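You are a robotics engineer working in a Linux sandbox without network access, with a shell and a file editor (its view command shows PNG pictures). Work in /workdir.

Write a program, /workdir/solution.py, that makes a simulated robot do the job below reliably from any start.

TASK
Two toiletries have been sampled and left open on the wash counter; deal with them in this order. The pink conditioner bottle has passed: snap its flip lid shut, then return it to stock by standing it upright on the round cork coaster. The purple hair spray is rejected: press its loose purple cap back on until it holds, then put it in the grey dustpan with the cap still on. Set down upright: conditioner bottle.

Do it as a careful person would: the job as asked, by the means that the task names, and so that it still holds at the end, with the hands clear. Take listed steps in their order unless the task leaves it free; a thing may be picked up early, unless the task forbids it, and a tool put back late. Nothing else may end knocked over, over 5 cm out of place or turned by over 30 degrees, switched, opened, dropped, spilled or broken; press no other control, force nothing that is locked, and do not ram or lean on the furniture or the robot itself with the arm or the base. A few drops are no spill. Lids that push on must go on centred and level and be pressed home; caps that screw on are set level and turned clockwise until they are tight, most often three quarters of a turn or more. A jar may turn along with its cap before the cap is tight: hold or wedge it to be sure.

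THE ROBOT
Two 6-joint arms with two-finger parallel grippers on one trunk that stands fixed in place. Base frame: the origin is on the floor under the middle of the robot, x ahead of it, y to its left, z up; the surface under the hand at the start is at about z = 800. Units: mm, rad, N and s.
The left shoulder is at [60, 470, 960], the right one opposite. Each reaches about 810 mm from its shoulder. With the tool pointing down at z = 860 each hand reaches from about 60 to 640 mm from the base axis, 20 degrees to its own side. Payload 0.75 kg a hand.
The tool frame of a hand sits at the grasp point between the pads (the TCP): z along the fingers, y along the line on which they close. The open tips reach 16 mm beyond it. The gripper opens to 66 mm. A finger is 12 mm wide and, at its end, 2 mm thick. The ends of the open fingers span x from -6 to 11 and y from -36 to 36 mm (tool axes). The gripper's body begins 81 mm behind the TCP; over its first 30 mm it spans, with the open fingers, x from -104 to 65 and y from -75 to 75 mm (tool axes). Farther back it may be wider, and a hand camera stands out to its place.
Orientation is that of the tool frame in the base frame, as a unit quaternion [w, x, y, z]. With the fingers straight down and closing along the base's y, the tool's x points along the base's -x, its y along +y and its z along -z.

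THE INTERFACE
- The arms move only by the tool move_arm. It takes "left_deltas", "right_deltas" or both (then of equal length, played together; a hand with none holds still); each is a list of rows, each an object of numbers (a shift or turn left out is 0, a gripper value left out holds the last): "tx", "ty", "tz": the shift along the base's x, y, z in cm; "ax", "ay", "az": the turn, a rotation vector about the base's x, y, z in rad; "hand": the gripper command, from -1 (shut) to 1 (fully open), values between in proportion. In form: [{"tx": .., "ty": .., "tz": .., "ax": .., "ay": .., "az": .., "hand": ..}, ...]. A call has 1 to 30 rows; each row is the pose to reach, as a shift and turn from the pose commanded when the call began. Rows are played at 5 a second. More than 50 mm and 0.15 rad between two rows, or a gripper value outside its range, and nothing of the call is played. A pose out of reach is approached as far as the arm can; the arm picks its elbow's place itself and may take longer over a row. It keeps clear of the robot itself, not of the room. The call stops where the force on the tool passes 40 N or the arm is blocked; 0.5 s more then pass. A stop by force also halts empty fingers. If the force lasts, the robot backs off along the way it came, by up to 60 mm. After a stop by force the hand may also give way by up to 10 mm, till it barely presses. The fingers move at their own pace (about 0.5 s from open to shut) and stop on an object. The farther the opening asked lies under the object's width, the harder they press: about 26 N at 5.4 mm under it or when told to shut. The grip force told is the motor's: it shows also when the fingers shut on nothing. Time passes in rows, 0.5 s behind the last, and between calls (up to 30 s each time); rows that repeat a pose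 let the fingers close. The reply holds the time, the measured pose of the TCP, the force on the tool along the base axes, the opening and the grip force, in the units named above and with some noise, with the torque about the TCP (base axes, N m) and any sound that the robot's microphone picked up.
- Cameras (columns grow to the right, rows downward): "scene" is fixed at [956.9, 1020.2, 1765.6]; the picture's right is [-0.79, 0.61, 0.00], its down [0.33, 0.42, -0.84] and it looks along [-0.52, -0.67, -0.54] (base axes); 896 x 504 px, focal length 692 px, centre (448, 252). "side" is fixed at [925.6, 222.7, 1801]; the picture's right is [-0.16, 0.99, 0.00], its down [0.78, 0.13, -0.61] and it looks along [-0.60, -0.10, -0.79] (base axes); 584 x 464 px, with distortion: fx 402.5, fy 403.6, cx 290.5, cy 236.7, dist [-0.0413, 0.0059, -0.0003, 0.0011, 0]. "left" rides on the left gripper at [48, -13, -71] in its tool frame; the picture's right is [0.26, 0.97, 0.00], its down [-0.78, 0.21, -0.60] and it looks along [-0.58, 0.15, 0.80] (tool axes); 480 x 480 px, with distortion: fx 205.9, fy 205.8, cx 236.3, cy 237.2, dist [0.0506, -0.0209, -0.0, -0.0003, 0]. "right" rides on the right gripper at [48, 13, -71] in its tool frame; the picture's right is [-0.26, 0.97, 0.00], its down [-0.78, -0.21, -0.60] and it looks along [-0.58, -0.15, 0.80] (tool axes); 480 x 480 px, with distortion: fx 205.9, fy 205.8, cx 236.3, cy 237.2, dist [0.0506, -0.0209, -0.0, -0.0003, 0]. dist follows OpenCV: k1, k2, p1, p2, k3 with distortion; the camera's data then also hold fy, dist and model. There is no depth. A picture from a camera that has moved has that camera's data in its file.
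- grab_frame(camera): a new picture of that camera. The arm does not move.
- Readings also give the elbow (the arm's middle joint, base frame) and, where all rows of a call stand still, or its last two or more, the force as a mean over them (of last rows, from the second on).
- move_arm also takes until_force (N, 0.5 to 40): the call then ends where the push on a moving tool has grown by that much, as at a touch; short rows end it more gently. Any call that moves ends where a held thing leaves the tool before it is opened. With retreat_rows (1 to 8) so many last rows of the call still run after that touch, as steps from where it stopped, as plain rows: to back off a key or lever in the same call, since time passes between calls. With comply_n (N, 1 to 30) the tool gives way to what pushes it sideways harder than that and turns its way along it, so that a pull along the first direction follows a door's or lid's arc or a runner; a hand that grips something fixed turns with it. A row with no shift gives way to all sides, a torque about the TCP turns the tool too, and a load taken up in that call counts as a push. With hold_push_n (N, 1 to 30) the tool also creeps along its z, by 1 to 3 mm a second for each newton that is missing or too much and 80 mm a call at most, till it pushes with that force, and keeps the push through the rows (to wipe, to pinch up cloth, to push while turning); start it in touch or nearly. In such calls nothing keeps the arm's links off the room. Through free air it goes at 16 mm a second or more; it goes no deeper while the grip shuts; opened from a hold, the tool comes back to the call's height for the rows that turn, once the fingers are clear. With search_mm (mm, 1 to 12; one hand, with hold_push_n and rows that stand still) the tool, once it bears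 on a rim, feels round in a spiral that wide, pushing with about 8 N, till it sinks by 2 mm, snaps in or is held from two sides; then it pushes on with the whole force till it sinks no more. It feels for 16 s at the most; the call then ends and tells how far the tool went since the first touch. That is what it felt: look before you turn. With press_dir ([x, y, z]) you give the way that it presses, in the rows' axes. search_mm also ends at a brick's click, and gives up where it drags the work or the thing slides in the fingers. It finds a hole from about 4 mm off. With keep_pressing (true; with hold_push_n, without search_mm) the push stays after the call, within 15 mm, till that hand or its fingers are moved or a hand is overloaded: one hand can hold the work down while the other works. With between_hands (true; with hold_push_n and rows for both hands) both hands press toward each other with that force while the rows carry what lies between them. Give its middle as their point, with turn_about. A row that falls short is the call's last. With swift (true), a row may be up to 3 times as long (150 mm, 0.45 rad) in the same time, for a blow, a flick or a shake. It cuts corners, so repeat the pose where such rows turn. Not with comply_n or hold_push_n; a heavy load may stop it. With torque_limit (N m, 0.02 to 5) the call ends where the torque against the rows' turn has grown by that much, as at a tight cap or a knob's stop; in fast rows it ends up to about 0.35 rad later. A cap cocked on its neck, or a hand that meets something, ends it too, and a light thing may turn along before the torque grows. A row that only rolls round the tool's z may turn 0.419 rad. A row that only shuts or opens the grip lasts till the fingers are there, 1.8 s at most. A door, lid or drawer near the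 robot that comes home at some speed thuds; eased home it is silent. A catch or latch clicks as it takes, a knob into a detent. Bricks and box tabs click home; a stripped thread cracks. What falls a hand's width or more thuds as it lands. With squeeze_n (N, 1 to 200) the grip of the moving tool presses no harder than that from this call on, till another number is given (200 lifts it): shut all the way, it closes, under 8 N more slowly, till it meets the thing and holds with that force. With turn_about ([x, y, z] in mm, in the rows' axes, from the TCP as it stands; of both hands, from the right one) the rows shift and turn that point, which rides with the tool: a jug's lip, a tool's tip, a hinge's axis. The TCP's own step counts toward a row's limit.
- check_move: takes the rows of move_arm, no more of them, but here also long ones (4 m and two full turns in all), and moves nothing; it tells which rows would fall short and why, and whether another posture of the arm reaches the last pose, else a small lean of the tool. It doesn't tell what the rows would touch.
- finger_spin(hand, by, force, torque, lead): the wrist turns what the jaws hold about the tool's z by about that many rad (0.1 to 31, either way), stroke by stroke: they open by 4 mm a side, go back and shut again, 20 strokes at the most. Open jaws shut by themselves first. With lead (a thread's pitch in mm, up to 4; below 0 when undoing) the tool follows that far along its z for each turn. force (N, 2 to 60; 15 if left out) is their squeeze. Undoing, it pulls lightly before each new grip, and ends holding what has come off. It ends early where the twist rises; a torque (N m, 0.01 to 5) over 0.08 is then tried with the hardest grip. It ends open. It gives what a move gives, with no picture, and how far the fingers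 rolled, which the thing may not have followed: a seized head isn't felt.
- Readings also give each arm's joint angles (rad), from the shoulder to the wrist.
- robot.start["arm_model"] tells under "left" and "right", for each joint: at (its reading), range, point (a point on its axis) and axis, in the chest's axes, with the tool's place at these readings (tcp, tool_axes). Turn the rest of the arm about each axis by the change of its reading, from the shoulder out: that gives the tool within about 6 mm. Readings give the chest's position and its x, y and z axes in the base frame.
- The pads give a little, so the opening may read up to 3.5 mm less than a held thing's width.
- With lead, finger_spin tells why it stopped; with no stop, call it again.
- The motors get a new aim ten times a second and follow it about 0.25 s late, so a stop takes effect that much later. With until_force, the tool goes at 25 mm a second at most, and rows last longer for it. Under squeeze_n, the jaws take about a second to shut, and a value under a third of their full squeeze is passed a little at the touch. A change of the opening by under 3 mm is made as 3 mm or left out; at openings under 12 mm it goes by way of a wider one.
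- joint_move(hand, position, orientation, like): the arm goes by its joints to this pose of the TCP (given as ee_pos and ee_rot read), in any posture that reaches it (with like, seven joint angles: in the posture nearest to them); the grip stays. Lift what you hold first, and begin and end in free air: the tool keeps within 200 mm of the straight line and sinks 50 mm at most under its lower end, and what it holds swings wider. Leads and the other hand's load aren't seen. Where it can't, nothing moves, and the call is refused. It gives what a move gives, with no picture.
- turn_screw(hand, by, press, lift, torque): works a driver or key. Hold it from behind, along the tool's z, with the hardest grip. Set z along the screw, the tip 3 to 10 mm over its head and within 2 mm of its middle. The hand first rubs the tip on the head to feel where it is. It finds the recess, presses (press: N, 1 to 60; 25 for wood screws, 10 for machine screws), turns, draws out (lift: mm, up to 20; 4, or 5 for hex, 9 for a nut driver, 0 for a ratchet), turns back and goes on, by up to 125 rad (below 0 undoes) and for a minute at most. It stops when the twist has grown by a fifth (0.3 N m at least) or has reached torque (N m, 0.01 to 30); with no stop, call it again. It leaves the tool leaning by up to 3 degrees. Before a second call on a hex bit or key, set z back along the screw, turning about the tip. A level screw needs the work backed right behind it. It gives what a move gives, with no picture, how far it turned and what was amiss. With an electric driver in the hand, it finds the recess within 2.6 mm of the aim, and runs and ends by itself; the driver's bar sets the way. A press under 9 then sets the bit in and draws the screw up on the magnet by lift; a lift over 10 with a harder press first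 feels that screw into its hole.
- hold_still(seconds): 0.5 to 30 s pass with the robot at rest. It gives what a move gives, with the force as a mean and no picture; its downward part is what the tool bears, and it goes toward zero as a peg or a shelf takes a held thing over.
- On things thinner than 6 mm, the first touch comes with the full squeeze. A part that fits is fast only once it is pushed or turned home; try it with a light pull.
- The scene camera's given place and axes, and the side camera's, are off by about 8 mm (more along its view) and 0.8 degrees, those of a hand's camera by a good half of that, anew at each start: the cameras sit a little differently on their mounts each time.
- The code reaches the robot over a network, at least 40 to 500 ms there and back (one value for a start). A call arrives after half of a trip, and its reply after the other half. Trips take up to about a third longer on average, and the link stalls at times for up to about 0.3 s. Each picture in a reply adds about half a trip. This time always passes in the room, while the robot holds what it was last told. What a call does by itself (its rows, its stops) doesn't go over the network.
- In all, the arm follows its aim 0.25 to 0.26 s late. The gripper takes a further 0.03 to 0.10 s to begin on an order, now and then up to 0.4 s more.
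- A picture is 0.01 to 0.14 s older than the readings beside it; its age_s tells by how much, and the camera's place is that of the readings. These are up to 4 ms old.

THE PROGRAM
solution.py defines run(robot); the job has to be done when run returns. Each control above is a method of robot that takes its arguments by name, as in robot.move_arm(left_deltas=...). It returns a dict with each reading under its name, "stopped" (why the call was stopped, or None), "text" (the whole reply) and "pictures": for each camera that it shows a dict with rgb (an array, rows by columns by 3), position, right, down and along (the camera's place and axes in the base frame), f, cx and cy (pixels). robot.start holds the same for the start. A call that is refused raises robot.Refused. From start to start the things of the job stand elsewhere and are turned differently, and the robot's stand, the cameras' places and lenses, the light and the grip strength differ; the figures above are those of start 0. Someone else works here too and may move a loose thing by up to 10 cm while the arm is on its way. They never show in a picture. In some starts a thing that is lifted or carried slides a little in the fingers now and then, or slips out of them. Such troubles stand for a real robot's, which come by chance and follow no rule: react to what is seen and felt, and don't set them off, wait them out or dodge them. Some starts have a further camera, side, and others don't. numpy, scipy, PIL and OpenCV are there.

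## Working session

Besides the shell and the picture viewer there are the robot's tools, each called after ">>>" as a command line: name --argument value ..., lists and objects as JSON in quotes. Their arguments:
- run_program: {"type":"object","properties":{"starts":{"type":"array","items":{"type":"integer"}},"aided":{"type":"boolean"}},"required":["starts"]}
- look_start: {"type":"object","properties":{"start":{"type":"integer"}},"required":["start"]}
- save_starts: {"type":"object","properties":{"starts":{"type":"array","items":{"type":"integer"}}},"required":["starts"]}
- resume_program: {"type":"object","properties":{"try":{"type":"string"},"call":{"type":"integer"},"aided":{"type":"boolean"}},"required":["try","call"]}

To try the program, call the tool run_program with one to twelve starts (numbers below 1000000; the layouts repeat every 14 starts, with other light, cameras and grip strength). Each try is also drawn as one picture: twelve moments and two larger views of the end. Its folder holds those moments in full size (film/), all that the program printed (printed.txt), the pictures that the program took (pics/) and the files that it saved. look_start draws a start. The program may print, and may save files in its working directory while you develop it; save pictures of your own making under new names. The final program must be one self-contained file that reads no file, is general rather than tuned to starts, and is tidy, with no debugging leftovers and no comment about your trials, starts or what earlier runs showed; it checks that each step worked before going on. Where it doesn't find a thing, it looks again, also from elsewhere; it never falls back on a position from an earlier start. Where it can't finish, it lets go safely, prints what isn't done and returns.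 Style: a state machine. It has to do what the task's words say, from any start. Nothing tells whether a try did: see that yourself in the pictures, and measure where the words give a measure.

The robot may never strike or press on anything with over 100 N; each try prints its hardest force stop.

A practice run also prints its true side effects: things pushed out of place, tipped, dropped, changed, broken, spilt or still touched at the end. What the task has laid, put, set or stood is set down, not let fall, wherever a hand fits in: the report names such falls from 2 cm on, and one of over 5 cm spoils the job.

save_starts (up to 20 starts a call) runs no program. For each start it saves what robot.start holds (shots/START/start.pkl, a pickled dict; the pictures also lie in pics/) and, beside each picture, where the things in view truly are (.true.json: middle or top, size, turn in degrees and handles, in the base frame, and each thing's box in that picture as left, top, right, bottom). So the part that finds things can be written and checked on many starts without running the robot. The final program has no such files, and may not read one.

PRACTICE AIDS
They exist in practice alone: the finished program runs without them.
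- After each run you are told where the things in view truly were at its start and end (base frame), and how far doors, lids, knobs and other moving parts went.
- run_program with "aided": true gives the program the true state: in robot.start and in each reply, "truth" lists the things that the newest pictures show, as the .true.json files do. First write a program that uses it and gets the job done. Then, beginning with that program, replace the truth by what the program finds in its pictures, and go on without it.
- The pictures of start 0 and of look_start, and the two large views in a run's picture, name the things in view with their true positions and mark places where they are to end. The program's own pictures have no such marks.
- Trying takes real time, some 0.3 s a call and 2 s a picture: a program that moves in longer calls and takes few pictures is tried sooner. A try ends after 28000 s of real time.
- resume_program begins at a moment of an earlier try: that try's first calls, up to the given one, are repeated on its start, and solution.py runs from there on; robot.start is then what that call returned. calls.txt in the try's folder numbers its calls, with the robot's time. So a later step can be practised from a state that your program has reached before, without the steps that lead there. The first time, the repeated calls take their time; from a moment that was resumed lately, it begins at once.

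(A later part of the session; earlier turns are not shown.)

>>> run_program --starts '[2,3,4,5,6,7]' --aided true

```text
start 2: the program ran to its end; ended at 248 s after 236 calls; force stops 0; side effects: none; picture: runs/016_start2/film.png
truly, at the start (base frame, mm): conditioner bottle flip lid middle [565.0, 270.0, 1012.0], turned to 120.0 degrees (shut 0.0, open 150.0); conditioner bottle middle [530.0, 270.0, 897.0], turned -90.0 degrees; coaster middle [350.0, 320.0, 803.0], turned -90.0 degrees; hair spray can middle [442.0, -159.0, 877.0], turned 61.0 degrees; dustpan top [420.0, 130.0, 805.0], turned -90.0 degrees; dustpan middle [420.0, 168.0, 832.0], turned -90.0 degrees
truly, at the end (base frame, mm): conditioner bottle flip lid middle [355.0, 317.0, 1006.0], turned to -0.0 degrees (shut 0.0, open 150.0); conditioner bottle middle [356.0, 317.0, 903.0], turned -88.0 degrees; coaster middle [350.0, 320.0, 803.0], turned -90.0 degrees; hair spray can middle [415.0, 118.0, 881.0], turned 64.0 degrees; dustpan top [420.0, 130.0, 805.0], turned -90.0 degrees; lid middle [415.0, 119.0, 948.0], turned -62.0 degrees; dustpan middle [420.0, 168.0, 832.0], turned -90.0 degrees
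truly, parts that move: conditioner bottle flip lid turns from 0 (shut) to 150 (open) degrees: 120 at the start, -0 to 121 on the way, -0 at the end; top left vanity drawer slides from 0 (shut) to 465 (open) mm: 0 at the start, 0 to 0 on the way, 0 at the end; second left vanity drawer slides from 0 (shut) to 465 (open) mm: 0 at the start, 0 to 0 on the way, 0 at the end
 -67. 899.] err [ 8.7 -5.8  1.4] tilt 1
bin_can
   218 marks False {'scene': (array([416.9, 116.7]), np.float64(0.7)), 'side': (array([418.5, 173.9]), np.float64(0.64))}
   219 r move [-12.5  89.8  -3.1] to [434.4  19.7 916.8] yaw 71 pitch 56 err [-0.2 -1.6 -3.1] [-0.   0.2 -0.3] F [-12.2, -12.6, 2.0] op 46.2 t 229.6
   220 held hair spray+cap [434.6  17.4 820.4] yaw 6 lid 0.0 lean [-2.5 -3.7] fit 0.77 col 0.87 in hand [81.5  1.4 51.5] d [-0.1 -0.1 -0.1] true [426.  24. 897.] err [ 8.6 -6.6  0.4] tilt 1
   222 marks False {'scene': (array([416.9, 116.7]), np.float64(0.7)), 'side': (array([418.5, 173.9]), np.float64(0.64))}
   223 r move [-12.5  93.9   3.2] to [421.9 113.6 920. ] yaw 77 pitch 56 err [-0.4  1.   0.2] [-0.2 -0.3  0.1] F [-14.0, -17.9, 1.4] op 46.2 t 232.3
   224 held hair spray+cap [422.6 111.8 824. ] yaw 12 lid 0.0 lean [-2.5 -2.6] fit 0.73 col 0.81 in hand [80.8  1.4 51.8] d [-0.8  0.   0.4] true [415. 119. 902.] err [ 7.6 -7.2 -1. ] tilt 2
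   226 marks False {'scene': (array([416.9, 116.7]), np.float64(0.7)), 'side': (array([418.5, 173.9]), np.float64(0.64))}
   227 r press [ -2.8  -4.7 -20.6] to [419.1 108.9 899.4] yaw 77 pitch 56 err [-2.9 -2.9 -5.9] [-0.5  0.7  0. ] F [3.7, 5.6, 4.5] op 46.2 t 234.3
   228 r press [3.  2.1 0.3] to [422.1 111.  899.7] yaw 77 pitch 56 err [ 0.1 -0.8  0.4] [-0.   0.3  0. ] F [-13.6, -16.3, 3.9] op 46.2 t 235.5
   229 r press [-0.1  0.6 -0.1] to [422.  111.6 899.6] yaw 77 pitch 57 err [-0.  -0.2  6.3] [ 0.7  0.1 -0.1] F [14.1, 14.9, 6.4] op 46.2 t 236.6
   230 r move [-0.3  0.5 -0.1] to [421.7 112.1 899.5] yaw 77 pitch 57 err [-0.3  0.5 -0.1] [0.3 0.1 0.3] F [-13.3, -16.6, 3.3] op 46.2 t 237.6
   231 grip (66.0,) {} 66.0
   232 r move [-14.1 -66.6  45. ] to [406.5  46.1 944.3] yaw 77 pitch 56 err [ 0.6 -1.6  0.8] [-0.5  0.  -0.3] F [12.4, 15.5, -5.1] op 66.0 t 241.1
inspect_spray
   233 r move [-74.  -76.8 158.9] to [ 332.5  -30.7 1103.2] yaw 58 pitch 16 err [0.2 3.2 3.2] [ 0.6 -0.4  0.2] F [-12.1, -19.5, -12.1] op 66.0 t 243.7
   234 see hair spray+cap [419.4 107.9 790.1] yaw 0 lid 0.0 lean [-2.6 -2.1] fit 0.84 col 0.51 true [415. 118. 881.] err [  4.4 -10.1 -13.9] tilt 0
   235 see dustpan [422.1 112.1 785.3] yaw 88 lid 0.0 lean [-2.6 -2.1] fit 0.77 col 0.94 true [420. 130. 805.] err [  2.1 -17.9 -14.7] tilt None
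   236 r move [ -29.5 -440.6   51.6] to [ 303.  -471.3 1154.8] yaw 163 pitch 1 err [ 2.7 -1.6 -3.4] [ 0.2  0.5 -0.1] F [-7.7, 0.8, -11.0] op 66.0 t 247.8
All done.
calls 236 clock 247.8 real 620

start 3: the program ran to its end; ended at 185 s after 174 calls; force stops 0; side effects: none; picture: runs/016_start3/film.png
truly, at the start (base frame, mm): conditioner bottle flip lid middle [515.0, 70.0, 1012.0], turned to 120.0 degrees (shut 0.0, open 150.0); conditioner bottle middle [480.0, 70.0, 897.0], turned -90.0 degrees; coaster middle [300.0, 120.0, 803.0], turned -90.0 degrees; hair spray can middle [417.0, -340.0, 877.0], turned 152.0 degrees; dustpan top [370.0, -70.0, 805.0], turned -90.0 degrees; lid middle [290.0, -280.0, 821.0], turned -90.0 degrees; dustpan middle [370.0, -32.0, 832.0], turned -90.0 degrees
truly, at the end (base frame, mm): conditioner bottle flip lid middle [290.0, 119.0, 1006.0], turned to -0.0 degrees (shut 0.0, open 150.0); conditioner bottle middle [290.0, 119.0, 903.0], turned -92.0 degrees; coaster middle [300.0, 120.0, 803.0], turned -90.0 degrees; hair spray can middle [345.0, -75.0, 881.0], turned 163.0 degrees; dustpan top [370.0, -70.0, 805.0], turned -90.0 degrees; lid middle [345.0, -74.0, 948.0], turned -89.0 degrees; dustpan middle [370.0, -32.0, 832.0], turned -90.0 degrees
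truly, parts that move: conditioner bottle flip lid turns from 0 (shut) to 150 (open) degrees: 120 at the start, -0 to 120 on the way, -0 at the end; top left vanity drawer slides from 0 (shut) to 465 (open) mm: 0 at the start, 0 to 0 on the way, 0 at the end; pop-up plug slides from 0 (shut) to 11 (open) mm: -0 at the start, -0 to -0 on the way, -0 at the end; second left vanity drawer slides from 0 (shut) to 465 (open) mm: 0 at the start, 0 to 0 on the way, 0 at the end

   158 held hair spray+cap [357.5 -77.4 826.2] yaw 11 lid 0.0 lean [-2.8  0.7] fit 0.77 col 0.95 in hand [84.1  1.1 50.8] d [-0.1 -0.3 -0.9] true [346. -71. 899.] err [11.5 -6.4  4.2] tilt 2
   160 marks False {'scene': (array([351.7, -81.5]), np.float64(0.72)), 'side': (array([363.3, -74. ]), np.float64(0.73))}
   161 r press [ -2.5  -2.6 -16.2] to [356.9 -78.4 908.2] yaw 53 pitch 56 err [-2.2 -2.3 -4. ] [-0.8  1.2  0.4] F [0.1, 2.1, 5.6] op 46.0 t 169.6
   162 r press [ 0.8  0.4 -1.8] to [357.7 -78.  906.4] yaw 53 pitch 57 err [-1.4 -1.9  0.2] [-0.1  0.8  0.4] F [-1.7, 1.6, 9.0] op 46.0 t 170.6
   163 r press [1.8 0.7 0. ] to [359.5 -77.3 906.4] yaw 54 pitch 58 err [ 0.4 -1.2  6.2] [0.8 0.5 0.5] F [-3.2, -2.5, 13.3] op 46.0 t 171.7
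   164 r move [0.8 0.9 0.7] to [360.3 -76.4 907.1] yaw 54 pitch 57 err [0.8 0.9 0.7] [0.2 0.7 0.5] F [-0.8, -0.5, -12.4] op 46.0 t 172.7
   165 grip (66.0,) {} 66.0
   166 r move [-36.1 -56.4  44.3] to [ 324.8 -132.2  953.4] yaw 52 pitch 58 err [ 3.9 -2.2  1.2] [ 0.  -0.3 -1.2] F [8.0, 10.9, -7.5] op 66.0 t 176.0
inspect_spray
   167 r move [-33.9 -31.1  66.7] to [ 290.9 -163.3 1020.1] yaw 50 pitch 39 err [ 35.5  50.  -79.9] [ 17.9 -16.3  -0.1] F [1.9, 2.1, -10.0] op 66.0 t 177.7
setback: the right hand fell short
inspect_spray
   168 r move [-14.2 -14.1  32.7] to [ 276.7 -177.4 1052.8] yaw 48 pitch 34 err [ 21.3  35.9 -47.2] [ 13.  -13.4   0.2] F [3.3, 2.0, -8.7] op 66.0 t 178.9
setback: the right hand fell short
inspect_spray
   169 r move [-10.5 -12.5  19.8] to [ 266.2 -189.9 1072.6] yaw 46 pitch 27 err [ 10.8  23.4 -27.4] [ 7.7 -9.7 -0.1] F [1.6, 0.5, -7.3] op 66.0 t 180.0
setback: the right hand fell short
inspect_spray
   170 r move [-7.5 -7.4 11.7] to [ 258.7 -197.3 1084.3] yaw 44 pitch 24 err [  3.3  16.  -15.7] [ 4.4 -8.  -0.1] F [-1.0, -3.7, -7.9] op 66.0 t 181.2
   171 see hair spray+cap [339.7 -73.  807.1] yaw 0 lid 0.0 lean [-3.4 -2.2] fit 0.82 col 0.62 true [345. -75. 881.] err [-5.3  2.   3.1] tilt 0
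   172 r move [-4.9 -6.   9.9] to [ 253.8 -203.3 1094.2] yaw 37 pitch 24 err [-0.7  9.9 -5.8] [ 2.2 -9.9 -0.3] F [-4.9, -7.3, -7.9] op 66.0 t 182.5
   173 see dustpan [362.7 -65.7 801.1] yaw 89 lid 0.0 lean [-3.4 -2.2] fit 0.74 col 0.98 true [370. -70. 805.] err [-7.3  4.3  1.1] tilt None
   174 r move [20.3  7.8 24.2] to [ 274.1 -195.5 1118.4] yaw 12 pitch 12 err [-23.1  -3.5 -22.1] [  0.5 -12.9  24.6] F [-7.9, -8.6, -9.0] op 66.0 t 184.9
setback: the right hand fell short
All done.
calls 174 clock 184.9 real 488

start 4: the program ran to its end; ended at 117 s after 84 calls; force stops 0; side effects: none; picture: runs/016_start4/film.png
truly, at the start (base frame, mm): conditioner bottle flip lid middle [565.0, 120.0, 1012.0], turned to 120.0 degrees (shut 0.0, open 150.0); conditioner bottle middle [530.0, 120.0, 897.0], turned -90.0 degrees; coaster middle [350.0, 170.0, 803.0], turned -90.0 degrees; hair spray can middle [418.0, -204.0, 877.0], turned -2.0 degrees; dustpan top [420.0, -20.0, 805.0], turned -90.0 degrees; lid middle [340.0, -230.0, 821.0], turned -90.0 degrees; dustpan middle [420.0, 18.0, 832.0], turned -90.0 degrees
truly, at the end (base frame, mm): conditioner bottle flip lid middle [530.0, 120.0, 1000.0], turned to -0.0 degrees (shut 0.0, open 150.0); conditioner bottle middle [530.0, 120.0, 897.0], turned -91.0 degrees; coaster middle [350.0, 170.0, 803.0], turned -90.0 degrees; hair spray can middle [418.0, -204.0, 877.0], turned -2.0 degrees; dustpan top [420.0, -20.0, 805.0], turned -90.0 degrees; lid middle [340.0, -230.0, 821.0], turned -90.0 degrees; dustpan middle [420.0, 18.0, 832.0], turned -90.0 degrees
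truly, parts that move: conditioner bottle flip lid turns from 0 (shut) to 150 (open) degrees: 120 at the start, -0 to 120.8 on the way, -0 at the end; top left vanity drawer slides from 0 (shut) to 465 (open) mm: 0 at the start, 0 to 0 on the way, 0 at the end; second left vanity drawer slides from 0 (shut) to 465 (open) mm: 0 at the start, 0 to 0 on the way, 0 at the end
0.5] to [ 224.8  295.  1101.2] yaw -47 pitch 15 err [-1.4  1.1  1.2] [ 0.2  0.2 -0.3] F [8.7, -7.4, 6.9] op 65.9 t 91.0
    67 see coaster [343.2 171.1 793.1] yaw 0 lid 0.0 lean [-0.5  0.6] fit 0.84 col 1.00 true [350. 170. 803.] err [-6.8  1.1 -6.9] tilt 0
    70 l move [  87.7 -174.1   -2. ] to [ 312.5  120.9 1099.2] yaw -55 pitch 15 err [ 0.1  0.6 -0.8] [-0.2  0.1  0.2] F [-8.8, 14.8, -11.4] op 65.9 t 93.7
    71 see dustpan [411.8 -17.6 793.3] yaw 90 lid 0.0 lean [-0.5  0.6] fit 0.71 col 0.61 true [420. -20. 805.] err [-8.2  2.4 -6.7] tilt None
take_bottle
    72 l move [ 127.7  -50.8 -112.4] to [440.2  70.1 986.8] yaw 24 pitch 54 err [ 0.4 -1.8 -1.8] [-0.1  0.6 -0.2] F [-11.5, 21.2, -3.2] op 65.9 t 98.1
    73 see conditioner bottle [531.8 125.4 797.2] yaw 2 lid 3.0 lean [0.  1.2] fit 0.81 col 0.98 true [530. 120. 897.] err [ 1.8  5.4 -2.3] tilt 0 yaw -1 lid -0.0
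setback: the conditioner bottle has moved
inspect_bottle
    74 l move [-41.3 158.3 116. ] to [ 398.9  228.4 1102.8] yaw -35 pitch 16 err [4.4 2.7 2.8] [-0.3 -0.7  0.4] F [-0.1, -0.9, -10.7] op 65.9 t 102.2
    75 see conditioner bottle [535.  116.2 790.2] yaw 109 lid -2.1 lean [-0.6  0.9] fit 0.60 col 0.62 true [530. 120. 897.] err [ 5.  -3.8 -9.3] tilt 0 yaw -1 lid -0.0
    76 l move [-175.4   67.6   -1.8] to [ 223.5  296.  1101. ] yaw -47 pitch 15 err [-2.8  1.5  1. ] [ 0.1  0.2 -0.1] F [8.9, -7.4, 7.1] op 65.9 t 104.7
    77 see coaster [341.3 170.8 792.8] yaw 0 lid 0.0 lean [-0.6  0.9] fit 0.84 col 1.00 true [350. 170. 803.] err [-8.7  0.8 -7.2] tilt 0
    80 l move [  86.7 -176.4   -3.8] to [ 310.2  119.6 1097.2] yaw -53 pitch 15 err [-2.1 -0.7 -2.8] [ 0.1 -0.2  0.1] F [-8.7, 13.1, -10.9] op 65.9 t 107.3
    81 see dustpan [410.4 -17.7 793.1] yaw 90 lid 0.0 lean [-0.6  0.9] fit 0.70 col 0.63 true [420. -20. 805.] err [-9.6  2.3 -6.9] tilt None
take_bottle
    82 l move [ 123.3  -40.9 -106.9] to [433.5  78.7 990.3] yaw 18 pitch 54 err [-0.7 -3.2  1.6] [-0.2  0.6 -0.7] F [-7.5, 19.3, -2.9] op 65.9 t 111.5
    83 see conditioner bottle [532.4 125.3 797.2] yaw 182 lid 5.2 lean [0.1 1.2] fit 0.81 col 0.99 true [530. 120. 897.] err [ 2.4  5.3 -2.3] tilt 0 yaw -1 lid -0.0
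setback: the conditioner bottle has moved
    84 l move [-173.5  576.5  144.4] to [ 260.   655.2 1134.7] yaw -111 pitch 1 err [2.1 2.9 1.7] [ 0.1 -0.7  0.6] F [-8.0, -8.2, -12.3] op 65.9 t 117.0
Not done: stand the conditioner on the coaster; cap the hair spray; put the hair spray in the dustpan
calls 84 clock 117.0 real 249

start 5: the program ran to its end; ended at 227 s after 159 calls; force stops 0; side effects: none; picture: runs/016_start5/film.png
truly, at the start (base frame, mm): conditioner bottle flip lid middle [565.0, 70.0, 1012.0], turned to 120.0 degrees (shut 0.0, open 150.0); conditioner bottle middle [530.0, 70.0, 897.0], turned -90.0 degrees; coaster middle [350.0, 120.0, 803.0], turned -90.0 degrees; hair spray can middle [422.0, -358.0, 877.0], turned -20.0 degrees; dustpan top [420.0, -70.0, 805.0], turned -90.0 degrees; lid middle [340.0, -280.0, 821.0], turned -90.0 degrees; dustpan middle [420.0, -32.0, 832.0], turned -90.0 degrees
truly, at the end (base frame, mm): conditioner bottle flip lid middle [355.0, 115.0, 1006.0], turned to -0.0 degrees (shut 0.0, open 150.0); conditioner bottle middle [355.0, 115.0, 903.0], turned -92.0 degrees; coaster middle [350.0, 120.0, 803.0], turned -90.0 degrees; hair spray can middle [423.0, -68.0, 881.0], turned 10.0 degrees; dustpan top [420.0, -70.0, 805.0], turned -90.0 degrees; lid middle [423.0, -68.0, 948.0], turned -57.0 degrees; dustpan middle [420.0, -32.0, 832.0], turned -90.0 degrees
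truly, parts that move: conditioner bottle flip lid turns from 0 (shut) to 150 (open) degrees: 120 at the start, -0 to 120 on the way, -0 at the end; top left vanity drawer slides from 0 (shut) to 465 (open) mm: 0 at the start, 0 to 0 on the way, 0 at the end; second left vanity drawer slides from 0 (shut) to 465 (open) mm: 0 at the start, 0 to 0 on the way, 0 at the end
.7 0.8 0.7] true [ 421. -264.  897.] err [ 1.5 -7.1  0.2] tilt 0
   141 marks False {'scene': (array([434.2, -59.4]), np.float64(0.71)), 'side': (array([430.1, -67.2]), np.float64(0.72))}
   142 r move [  0.6 100.2   0.2] to [ 424.4 -169.9  916.9] yaw 57 pitch 55 err [ 0.3  1.5 -0.8] [-0.2  0.1 -0.1] F [-10.0, -7.5, 2.0] op 46.6 t 203.3
   143 held hair spray+cap [ 422.9 -171.9  819.1] yaw 21 lid 0.0 lean [-1.8 -2.2] fit 0.74 col 0.98 in hand [82.4  0.5 52.8] d [ 1.9 -0.3 -0.5] true [ 421. -165.  898.] err [ 1.9 -6.9 -1.9] tilt 1
   145 marks False {'scene': (array([434.2, -59.4]), np.float64(0.71)), 'side': (array([430.1, -67.2]), np.float64(0.72))}
   146 r move [-1.  97.1  0.1] to [423.4 -72.8 917. ] yaw 67 pitch 56 err [-0.3  0.8 -0.4] [ 0.3 -0.3 -0.1] F [-10.6, -8.4, 2.2] op 46.6 t 207.5
   147 held hair spray+cap [422.7 -74.5 820.1] yaw 31 lid 0.0 lean [-2.4 -1.7] fit 0.78 col 1.00 in hand [81.2  0.8 52.9] d [-1.2  0.2  0.1] true [419. -68. 897.] err [ 3.7 -6.5  0.1] tilt 2
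   149 marks False {'scene': (array([434.2, -59.4]), np.float64(0.71)), 'side': (array([430.1, -67.2]), np.float64(0.72))}
   150 r press [ -0.8  -3.3 -16.5] to [422.6 -76.1 900.5] yaw 67 pitch 55 err [-1.7 -2.5 -4.2] [-0.8  0.4  0.1] F [-0.9, 0.5, 5.7] op 46.6 t 211.2
   151 r press [3.2 1.9 0.3] to [425.8 -74.2 900.8] yaw 67 pitch 56 err [ 1.5 -0.6  2.1] [-0.1  0.1  0.1] F [-10.1, -6.2, 6.8] op 46.6 t 212.6
   152 r press [ 0.   0.5 -0.4] to [425.8 -73.7 900.4] yaw 67 pitch 57 err [ 1.5 -0.1  7.7] [ 0.7 -0.3  0.2] F [3.6, 2.4, 10.2] op 46.6 t 214.2
   153 r move [0.5 1.1 1. ] to [426.3 -72.6 901.4] yaw 68 pitch 56 err [0.5 1.1 1. ] [0.  0.2 0.4] F [2.3, -0.7, -10.8] op 46.6 t 215.6
   154 grip (66.0,) {} 65.5
   155 r move [-26.  -64.1  43.4] to [ 401.8 -135.8  949.9] yaw 67 pitch 56 err [-0.  -2.6 -0.7] [-0.3 -0.1 -0.4] F [10.0, 8.5, -5.7] op 65.5 t 219.7
inspect_spray
   156 r move [-90.8 -61.8 150.2] to [ 311.  -197.6 1100.1] yaw 49 pitch 16 err [0.8 1.6 0.1] [ 0.6 -0.2  0.2] F [-7.8, -8.8, -7.7] op 65.5 t 222.5
   157 see hair spray+cap [430.3 -65.3 806.7] yaw 0 lid 0.0 lean [-1.  -2.4] fit 0.83 col 0.66 true [423. -68. 881.] err [7.3 2.7 2.7] tilt 0
   158 see dustpan [426.2 -67.1 805.6] yaw 87 lid 0.0 lean [-1.  -2.4] fit 0.70 col 0.95 true [420. -70. 805.] err [6.2 2.9 5.6] tilt None
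   159 r move [-27.6 -16.8  41.3] to [ 283.4 -214.4 1141.4] yaw -123 pitch 1 err [1.3 0.1 0.7] [-0.2 -0.   0.1] F [-9.2, -9.6, -11.7] op 65.5 t 226.9
All done.
calls 159 clock 226.9 real 543

start 6: the program ran to its end; ended at 175 s after 189 calls; force stops 0; side effects: none; picture: runs/016_start6/film.png
truly, at the start (base frame, mm): conditioner bottle flip lid middle [515.0, 170.0, 1012.0], turned to 120.0 degrees (shut 0.0, open 150.0); conditioner bottle middle [480.0, 170.0, 897.0], turned -90.0 degrees; coaster middle [300.0, 220.0, 803.0], turned -90.0 degrees; hair spray can middle [410.0, -209.0, 877.0], turned 58.0 degrees; dustpan top [370.0, 30.0, 805.0], turned -90.0 degrees; lid middle [290.0, -180.0, 821.0], turned -90.0 degrees; dustpan middle [370.0, 68.0, 832.0], turned -90.0 degrees; hairbrush middle [576.0, 313.0, 820.0], turned -42.0 degrees
truly, at the end (base frame, mm): conditioner bottle flip lid middle [294.0, 214.0, 1006.0], turned to -0.0 degrees (shut 0.0, open 150.0); conditioner bottle middle [294.0, 214.0, 903.0], turned -91.0 degrees; coaster middle [300.0, 220.0, 803.0], turned -90.0 degrees; hair spray can middle [410.0, -209.0, 877.0], turned 58.0 degrees; dustpan top [370.0, 30.0, 805.0], turned -90.0 degrees; lid middle [292.0, -175.0, 821.0], turned -106.0 degrees; dustpan middle [370.0, 68.0, 832.0], turned -90.0 degrees; hairbrush middle [576.0, 313.0, 820.0], turned -42.0 degrees
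truly, parts that move: conditioner bottle flip lid turns from 0 (shut) to 150 (open) degrees: 120 at the start, -0 to 121.6 on the way, -0 at the end; top left vanity drawer slides from 0 (shut) to 465 (open) mm: 0 at the start, 0 to 0 on the way, 0 at the end
94. ] yaw -17 lid 0.0 lean [-0.  -3.4] fit 0.77 col 1.00 in hand [17.5  1.2 16.9] d [ 0.5 -0.1  0.3] true [ 417. -215. 1015.] err [-4.2  3.3  0.5] tilt 6
   172 LOST hair spray [ 411.2 -217.1  796.8] yaw 0 lid 0.0 lean [ 0.3 -3.8] fit 0.26 col 0.00 true [ 410. -209.  877.] err [ 1.2 -8.1 -3.2] tilt 0
lost sight of the hair spray
   175 r move [ 0.8 -0.1 20.4] to [ 414.3 -213.2 1038.8] yaw 17 pitch 46 err [ 0.8 -0.1  0.4] [ 0.  -0.2 -0.3] F [2.6, 1.2, -9.6] op 44.7 t 151.9
   176 r move [-132.2   20.  -177. ] to [ 282.1 -193.2  861.8] yaw 17 pitch 46 err [-2.3 -2.1  2.1] [-0.  -0.2 -0.1] F [1.2, 2.2, 5.3] op 44.7 t 155.9
   177 r press [ 1.8  3.  -1.4] to [ 283.9 -190.2  860.4] yaw 18 pitch 46 err [-0.5  0.9  0.7] [ 0.1 -0.1  0.6] F [-5.9, -10.6, 5.1] op 44.7 t 156.9
   178 r press [ 1.9  2.4 -5.5] to [ 285.8 -187.8  854.9] yaw 18 pitch 46 err [1.4 3.3 1.2] [ 0.5 -0.3  0.5] F [-3.0, -4.5, 5.0] op 44.7 t 158.1
   179 r press [-3.6 -3.5 -8.8] to [ 282.2 -191.3  846.1] yaw 18 pitch 45 err [-2.2 -0.2 -1.6] [0.1 0.2 0.6] F [1.9, -2.6, 4.2] op 44.7 t 159.7
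   180 r press [-0.1  3.9 -4.4] to [ 282.1 -187.4  841.7] yaw 18 pitch 45 err [-2.3  3.7 -0. ] [0.1 0.3 1.1] F [-4.7, -10.1, 5.9] op 44.7 t 160.9
   181 r press [ 0.6 -3.2 -7.1] to [ 282.7 -190.6  834.6] yaw 18 pitch 45 err [-1.7  0.5 -1.1] [-0.   0.3  0.8] F [0.7, 2.5, 6.1] op 44.7 t 162.1
   182 r press [ 1.9  1.8 -4.8] to [ 284.6 -188.8  829.8] yaw 18 pitch 45 err [0.2 2.3 0.1] [0.5 0.3 0.4] F [-3.0, -7.4, 5.7] op 44.7 t 163.3
   183 r press [-2.2 -1.6 -7.2] to [ 282.4 -190.4  822.6] yaw 18 pitch 45 err [-2.   0.7 -1.1] [0.1 0.3 0.9] F [1.6, 1.6, 5.7] op 44.7 t 164.5
   184 r press [-0.4  2.6 -4.2] to [ 282.  -187.8  818.4] yaw 19 pitch 45 err [-2.4  3.3  0.7] [0.7 0.3 1. ] F [-4.0, -10.1, 8.4] op 44.7 t 165.7
   185 r press [ 2.9  2.3 -1.3] to [ 284.9 -185.5  817.1] yaw 19 pitch 46 err [0.5 5.6 5.4] [ 1.2 -0.2  0.7] F [-6.4, -11.4, 13.8] op 44.7 t 166.9
   186 r move [0.  2.7 0.4] to [ 284.9 -182.8  817.5] yaw 18 pitch 46 err [0.  2.7 0.4] [0.5 0.1 0.3] F [-3.9, -8.9, 5.9] op 44.7 t 168.2
   187 grip (66.0,) {} 65.8
   188 r move [-54.8 -18.5  55.2] to [ 229.6 -200.4  872.5] yaw 18 pitch 46 err [-0.4 -1.  -0.8] [-0.5 -0.2  0.5] F [4.9, 11.4, -8.1] op 65.8 t 171.8
   189 r move [ 41.   92.3 267.3] to [ 270.6 -108.1 1139.8] yaw -74 pitch 0 err [ 1.8  1.8 -0.1] [ 0.3 -0.6 -0.1] F [-9.6, -16.2, -11.5] op 65.8 t 174.6
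Not done: cap the hair spray; put the hair spray in the dustpan
calls 189 clock 174.6 real 509

start 7: the program ran to its end; ended at 250 s after 174 calls; force stops 0; side effects: none; picture: runs/016_start7/film.png
truly, at the start (base frame, mm): conditioner bottle flip lid middle [515.0, 120.0, 1012.0], turned to 120.0 degrees (shut 0.0, open 150.0); conditioner bottle middle [480.0, 120.0, 897.0], turned -90.0 degrees; coaster middle [300.0, 170.0, 803.0], turned -90.0 degrees; hair spray can middle [369.0, -343.0, 877.0], turned -137.0 degrees; dustpan top [370.0, -20.0, 805.0], turned -90.0 degrees; lid middle [290.0, -230.0, 821.0], turned -90.0 degrees; dustpan middle [370.0, 18.0, 832.0], turned -90.0 degrees
truly, at the end (base frame, mm): conditioner bottle flip lid middle [306.0, 170.0, 1006.0], turned to -0.0 degrees (shut 0.0, open 150.0); conditioner bottle middle [306.0, 170.0, 903.0], turned -80.0 degrees; coaster middle [300.0, 170.0, 803.0], turned -90.0 degrees; hair spray can middle [394.0, -13.0, 881.0], turned -112.0 degrees; dustpan top [370.0, -20.0, 805.0], turned -90.0 degrees; lid middle [394.0, -12.0, 948.0], turned -54.0 degrees; dustpan middle [370.0, 18.0, 832.0], turned -90.0 degrees
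truly, parts that move: conditioner bottle flip lid turns from 0 (shut) to 150 (open) degrees: 120 at the start, -0 to 150 on the way, -0 at the end; top left vanity drawer slides from 0 (shut) to 465 (open) mm: 0 at the start, 0 to 0 on the way, 0 at the end; second left vanity drawer slides from 0 (shut) to 465 (open) mm: 0 at the start, 0 to 0 on the way, 0 at the end
-234.  897.] err [-11.3   2.6  -7. ] tilt 1
   156 marks False {'scene': (array([363.7, -16.4]), np.float64(0.65)), 'side': (array([363.8, -21.6]), np.float64(0.68))}
   157 r move [ 11.7 112.9   1.8] to [ 375.2 -119.4  909.4] yaw 67 pitch 55 err [-0.4  1.7  0.6] [ 0.2 -0.2  0.4] F [-8.6, -9.5, 1.5] op 46.5 t 225.1
   158 held hair spray+cap [ 375.  -118.8  813.8] yaw 16 lid 0.0 lean [ 0.9 -1.3] fit 0.77 col 0.93 in hand [78.4  1.3 54.8] d [ 1.1 -0.7  0.2] true [ 385. -121.  898.] err [-10.    2.2  -7.2] tilt 1
   160 marks False {'scene': (array([363.7, -16.4]), np.float64(0.65)), 'side': (array([363.8, -21.6]), np.float64(0.68))}
   161 r move [ 13.8 109.9  -1.3] to [389.   -9.5 908.1] yaw 74 pitch 55 err [ 1.2  0.5 -1.1] [ 0.3 -0.2 -0.4] F [-9.3, -10.5, 1.9] op 46.5 t 229.5
   162 held hair spray+cap [388.2  -9.3 812.4] yaw 23 lid 0.0 lean [ 1.3 -1.4] fit 0.77 col 0.98 in hand [79.1  1.8 53.8] d [ 0.8  0.5 -1. ] true [398. -11. 896.] err [-9.8  1.7 -6.6] tilt 2
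   164 marks False {'scene': (array([363.7, -16.4]), np.float64(0.65)), 'side': (array([363.8, -21.6]), np.float64(0.68))}
   165 r press [ -2.6  -3.4 -14.6] to [386.4 -12.9 893.5] yaw 74 pitch 55 err [-1.5 -2.7 -3.4] [-1.   0.5 -0.1] F [-0.4, 2.0, 5.0] op 46.5 t 233.0
   166 r press [ 0.7  0.7 -0.5] to [387.1 -12.2 893. ] yaw 74 pitch 55 err [-0.8 -2.   2.1] [-0.2  0.5 -0.1] F [-2.5, -2.4, 9.9] op 46.5 t 234.4
   167 r press [-0.6  1.4 -0.4] to [386.5 -10.8 892.6] yaw 74 pitch 56 err [-1.4 -0.6  7.7] [ 0.2 -0.2  0.3] F [-4.1, -5.0, 12.5] op 46.5 t 236.1
   168 r move [-1.1 -0.4 -0.5] to [385.4 -11.2 892.1] yaw 75 pitch 55 err [-1.1 -0.4 -0.5] [-0.5 -0.4  0.9] F [0.9, -0.7, 5.5] op 46.5 t 237.3
   169 grip (66.0,) {} 65.7
   170 r move [-16.2 -65.2  45.5] to [369.7 -75.7 939. ] yaw 74 pitch 56 err [ 1.6 -1.4  0.6] [ 0.3  0.7 -1.1] F [10.1, 11.2, -7.0] op 65.7 t 242.3
inspect_spray
   171 r move [-83.8 -70.8 163. ] to [ 285.9 -146.5 1102. ] yaw 56 pitch 15 err [-0.6  3.3  2. ] [ 0.4 -0.2  0.5] F [-7.0, -12.7, -7.9] op 65.7 t 245.2
   172 see hair spray+cap [405.3  -3.2 806.7] yaw 0 lid 0.0 lean [2.5 1.1] fit 0.78 col 0.72 true [394. -13. 881.] err [11.3  9.8  2.7] tilt 0
   173 see dustpan [381.6  -8.9 803.6] yaw 88 lid 0.0 lean [2.5 1.1] fit 0.77 col 0.99 true [370. -20. 805.] err [11.6 11.1  3.6] tilt None
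   174 r move [-22.5  24.2  39.1] to [ 263.4 -122.3 1141.1] yaw -101 pitch 0 err [1.1 1.  1.2] [ 0.1 -0.1  0.2] F [-7.7, -16.4, -12.9] op 65.7 t 249.8
All done.
calls 174 clock 249.8 real 586
```

```bash
cd /workdir; for r in runs/016_*; do echo == $r; grep -E '^[a-zA-Z]|!!' $r/printed.txt | cut -c1-150 | tr '\n' '|'; echo; done
```

```text
== runs/016_start2
inspect_bottle|tip_lid|snap_lid|     !! 27 click None|inspect_bottle|take_bottle|stand_bottle|inspect_bottle|take_bottle|setback: the conditioner bottle has moved|inspect_bottle|take_bottle|setback: the conditioner bottle has moved|inspect_bottle|inspect_spray|take_cap|setback: the purple cap has moved|inspect_spray|take_cap|fit_cap|press_cap|     !! 153 snap None|inspect_spray|take_can|bin_can|setback: the right hand fell short|inspect_spray|take_can|bin_can|inspect_spray|All done.|calls 236 clock 247.8 real 620|
== runs/016_start3
inspect_bottle|tip_lid|setback: lost sight of the conditioner bottle|inspect_bottle|tip_lid|snap_lid|     !! 35 click None|inspect_bottle|take_bottle|stand_bottle|inspect_bottle|inspect_spray|take_cap|fit_cap|press_cap|     !! 122 snap None|inspect_spray|take_can|bin_can|inspect_spray|setback: the right hand fell short|inspect_spray|setback: the right hand fell short|inspect_spray|setback: the right hand fell short|inspect_spray|setback: the right hand fell short|All done.|calls 174 clock 184.9 real 488|
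== runs/016_start4
inspect_bottle|tip_lid|snap_lid|     !! 25 click None|inspect_bottle|take_bottle|setback: the conditioner bottle has moved|inspect_bottle|take_bottle|setback: the conditioner bottle has moved|inspect_bottle|take_bottle|setback: the conditioner bottle has moved|inspect_bottle|take_bottle|setback: the conditioner bottle has moved|inspect_bottle|take_bottle|setback: the conditioner bottle has moved|Not done: stand the conditioner on the coaster; cap the hair spray; put the hair spray in the dustpan|calls 84 clock 117.0 real 249|
== runs/016_start5
inspect_bottle|tip_lid|snap_lid|     !! 23 click None|inspect_bottle|take_bottle|stand_bottle|inspect_bottle|inspect_spray|take_cap|fit_cap|the hair spray has moved|fit_cap|press_cap|     !! 114 snap None|inspect_spray|take_can|bin_can|inspect_spray|All done.|calls 159 clock 226.9 real 543|
== runs/016_start6
inspect_bottle|tip_lid|snap_lid|     !! 27 click None|inspect_bottle|take_bottle|stand_bottle|inspect_bottle|inspect_spray|take_cap|fit_cap|lost sight of the hair spray|fit_cap|lost sight of the hair spray|fit_cap|lost sight of the hair spray|fit_cap|lost sight of the hair spray|fit_cap|lost sight of the hair spray|fit_cap|lost sight of the hair spray|fit_cap|lost sight of the hair spray|fit_cap|lost sight of the hair spray|fit_cap|lost sight of the hair spray|fit_cap|lost sight of the hair spray|fit_cap|lost sight of the hair spray|fit_cap|lost sight of the hair spray|fit_cap|lost sight of the hair spray|fit_cap|lost sight of the hair spray|Not done: cap the hair spray; put the hair spray in the dustpan|calls 189 clock 174.6 real 509|
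== runs/016_start7
inspect_bottle|snap_lid|setback: lost sight of the conditioner bottle|inspect_bottle|tip_lid|snap_lid|     !! 30 click None|inspect_bottle|take_bottle|stand_bottle|inspect_bottle|inspect_spray|take_cap|fit_cap|lost sight of the hair spray|fit_cap|press_cap|     !! 127 snap None|inspect_spray|take_can|bin_can|inspect_spray|All done.|calls 174 clock 249.8 real 586|
```

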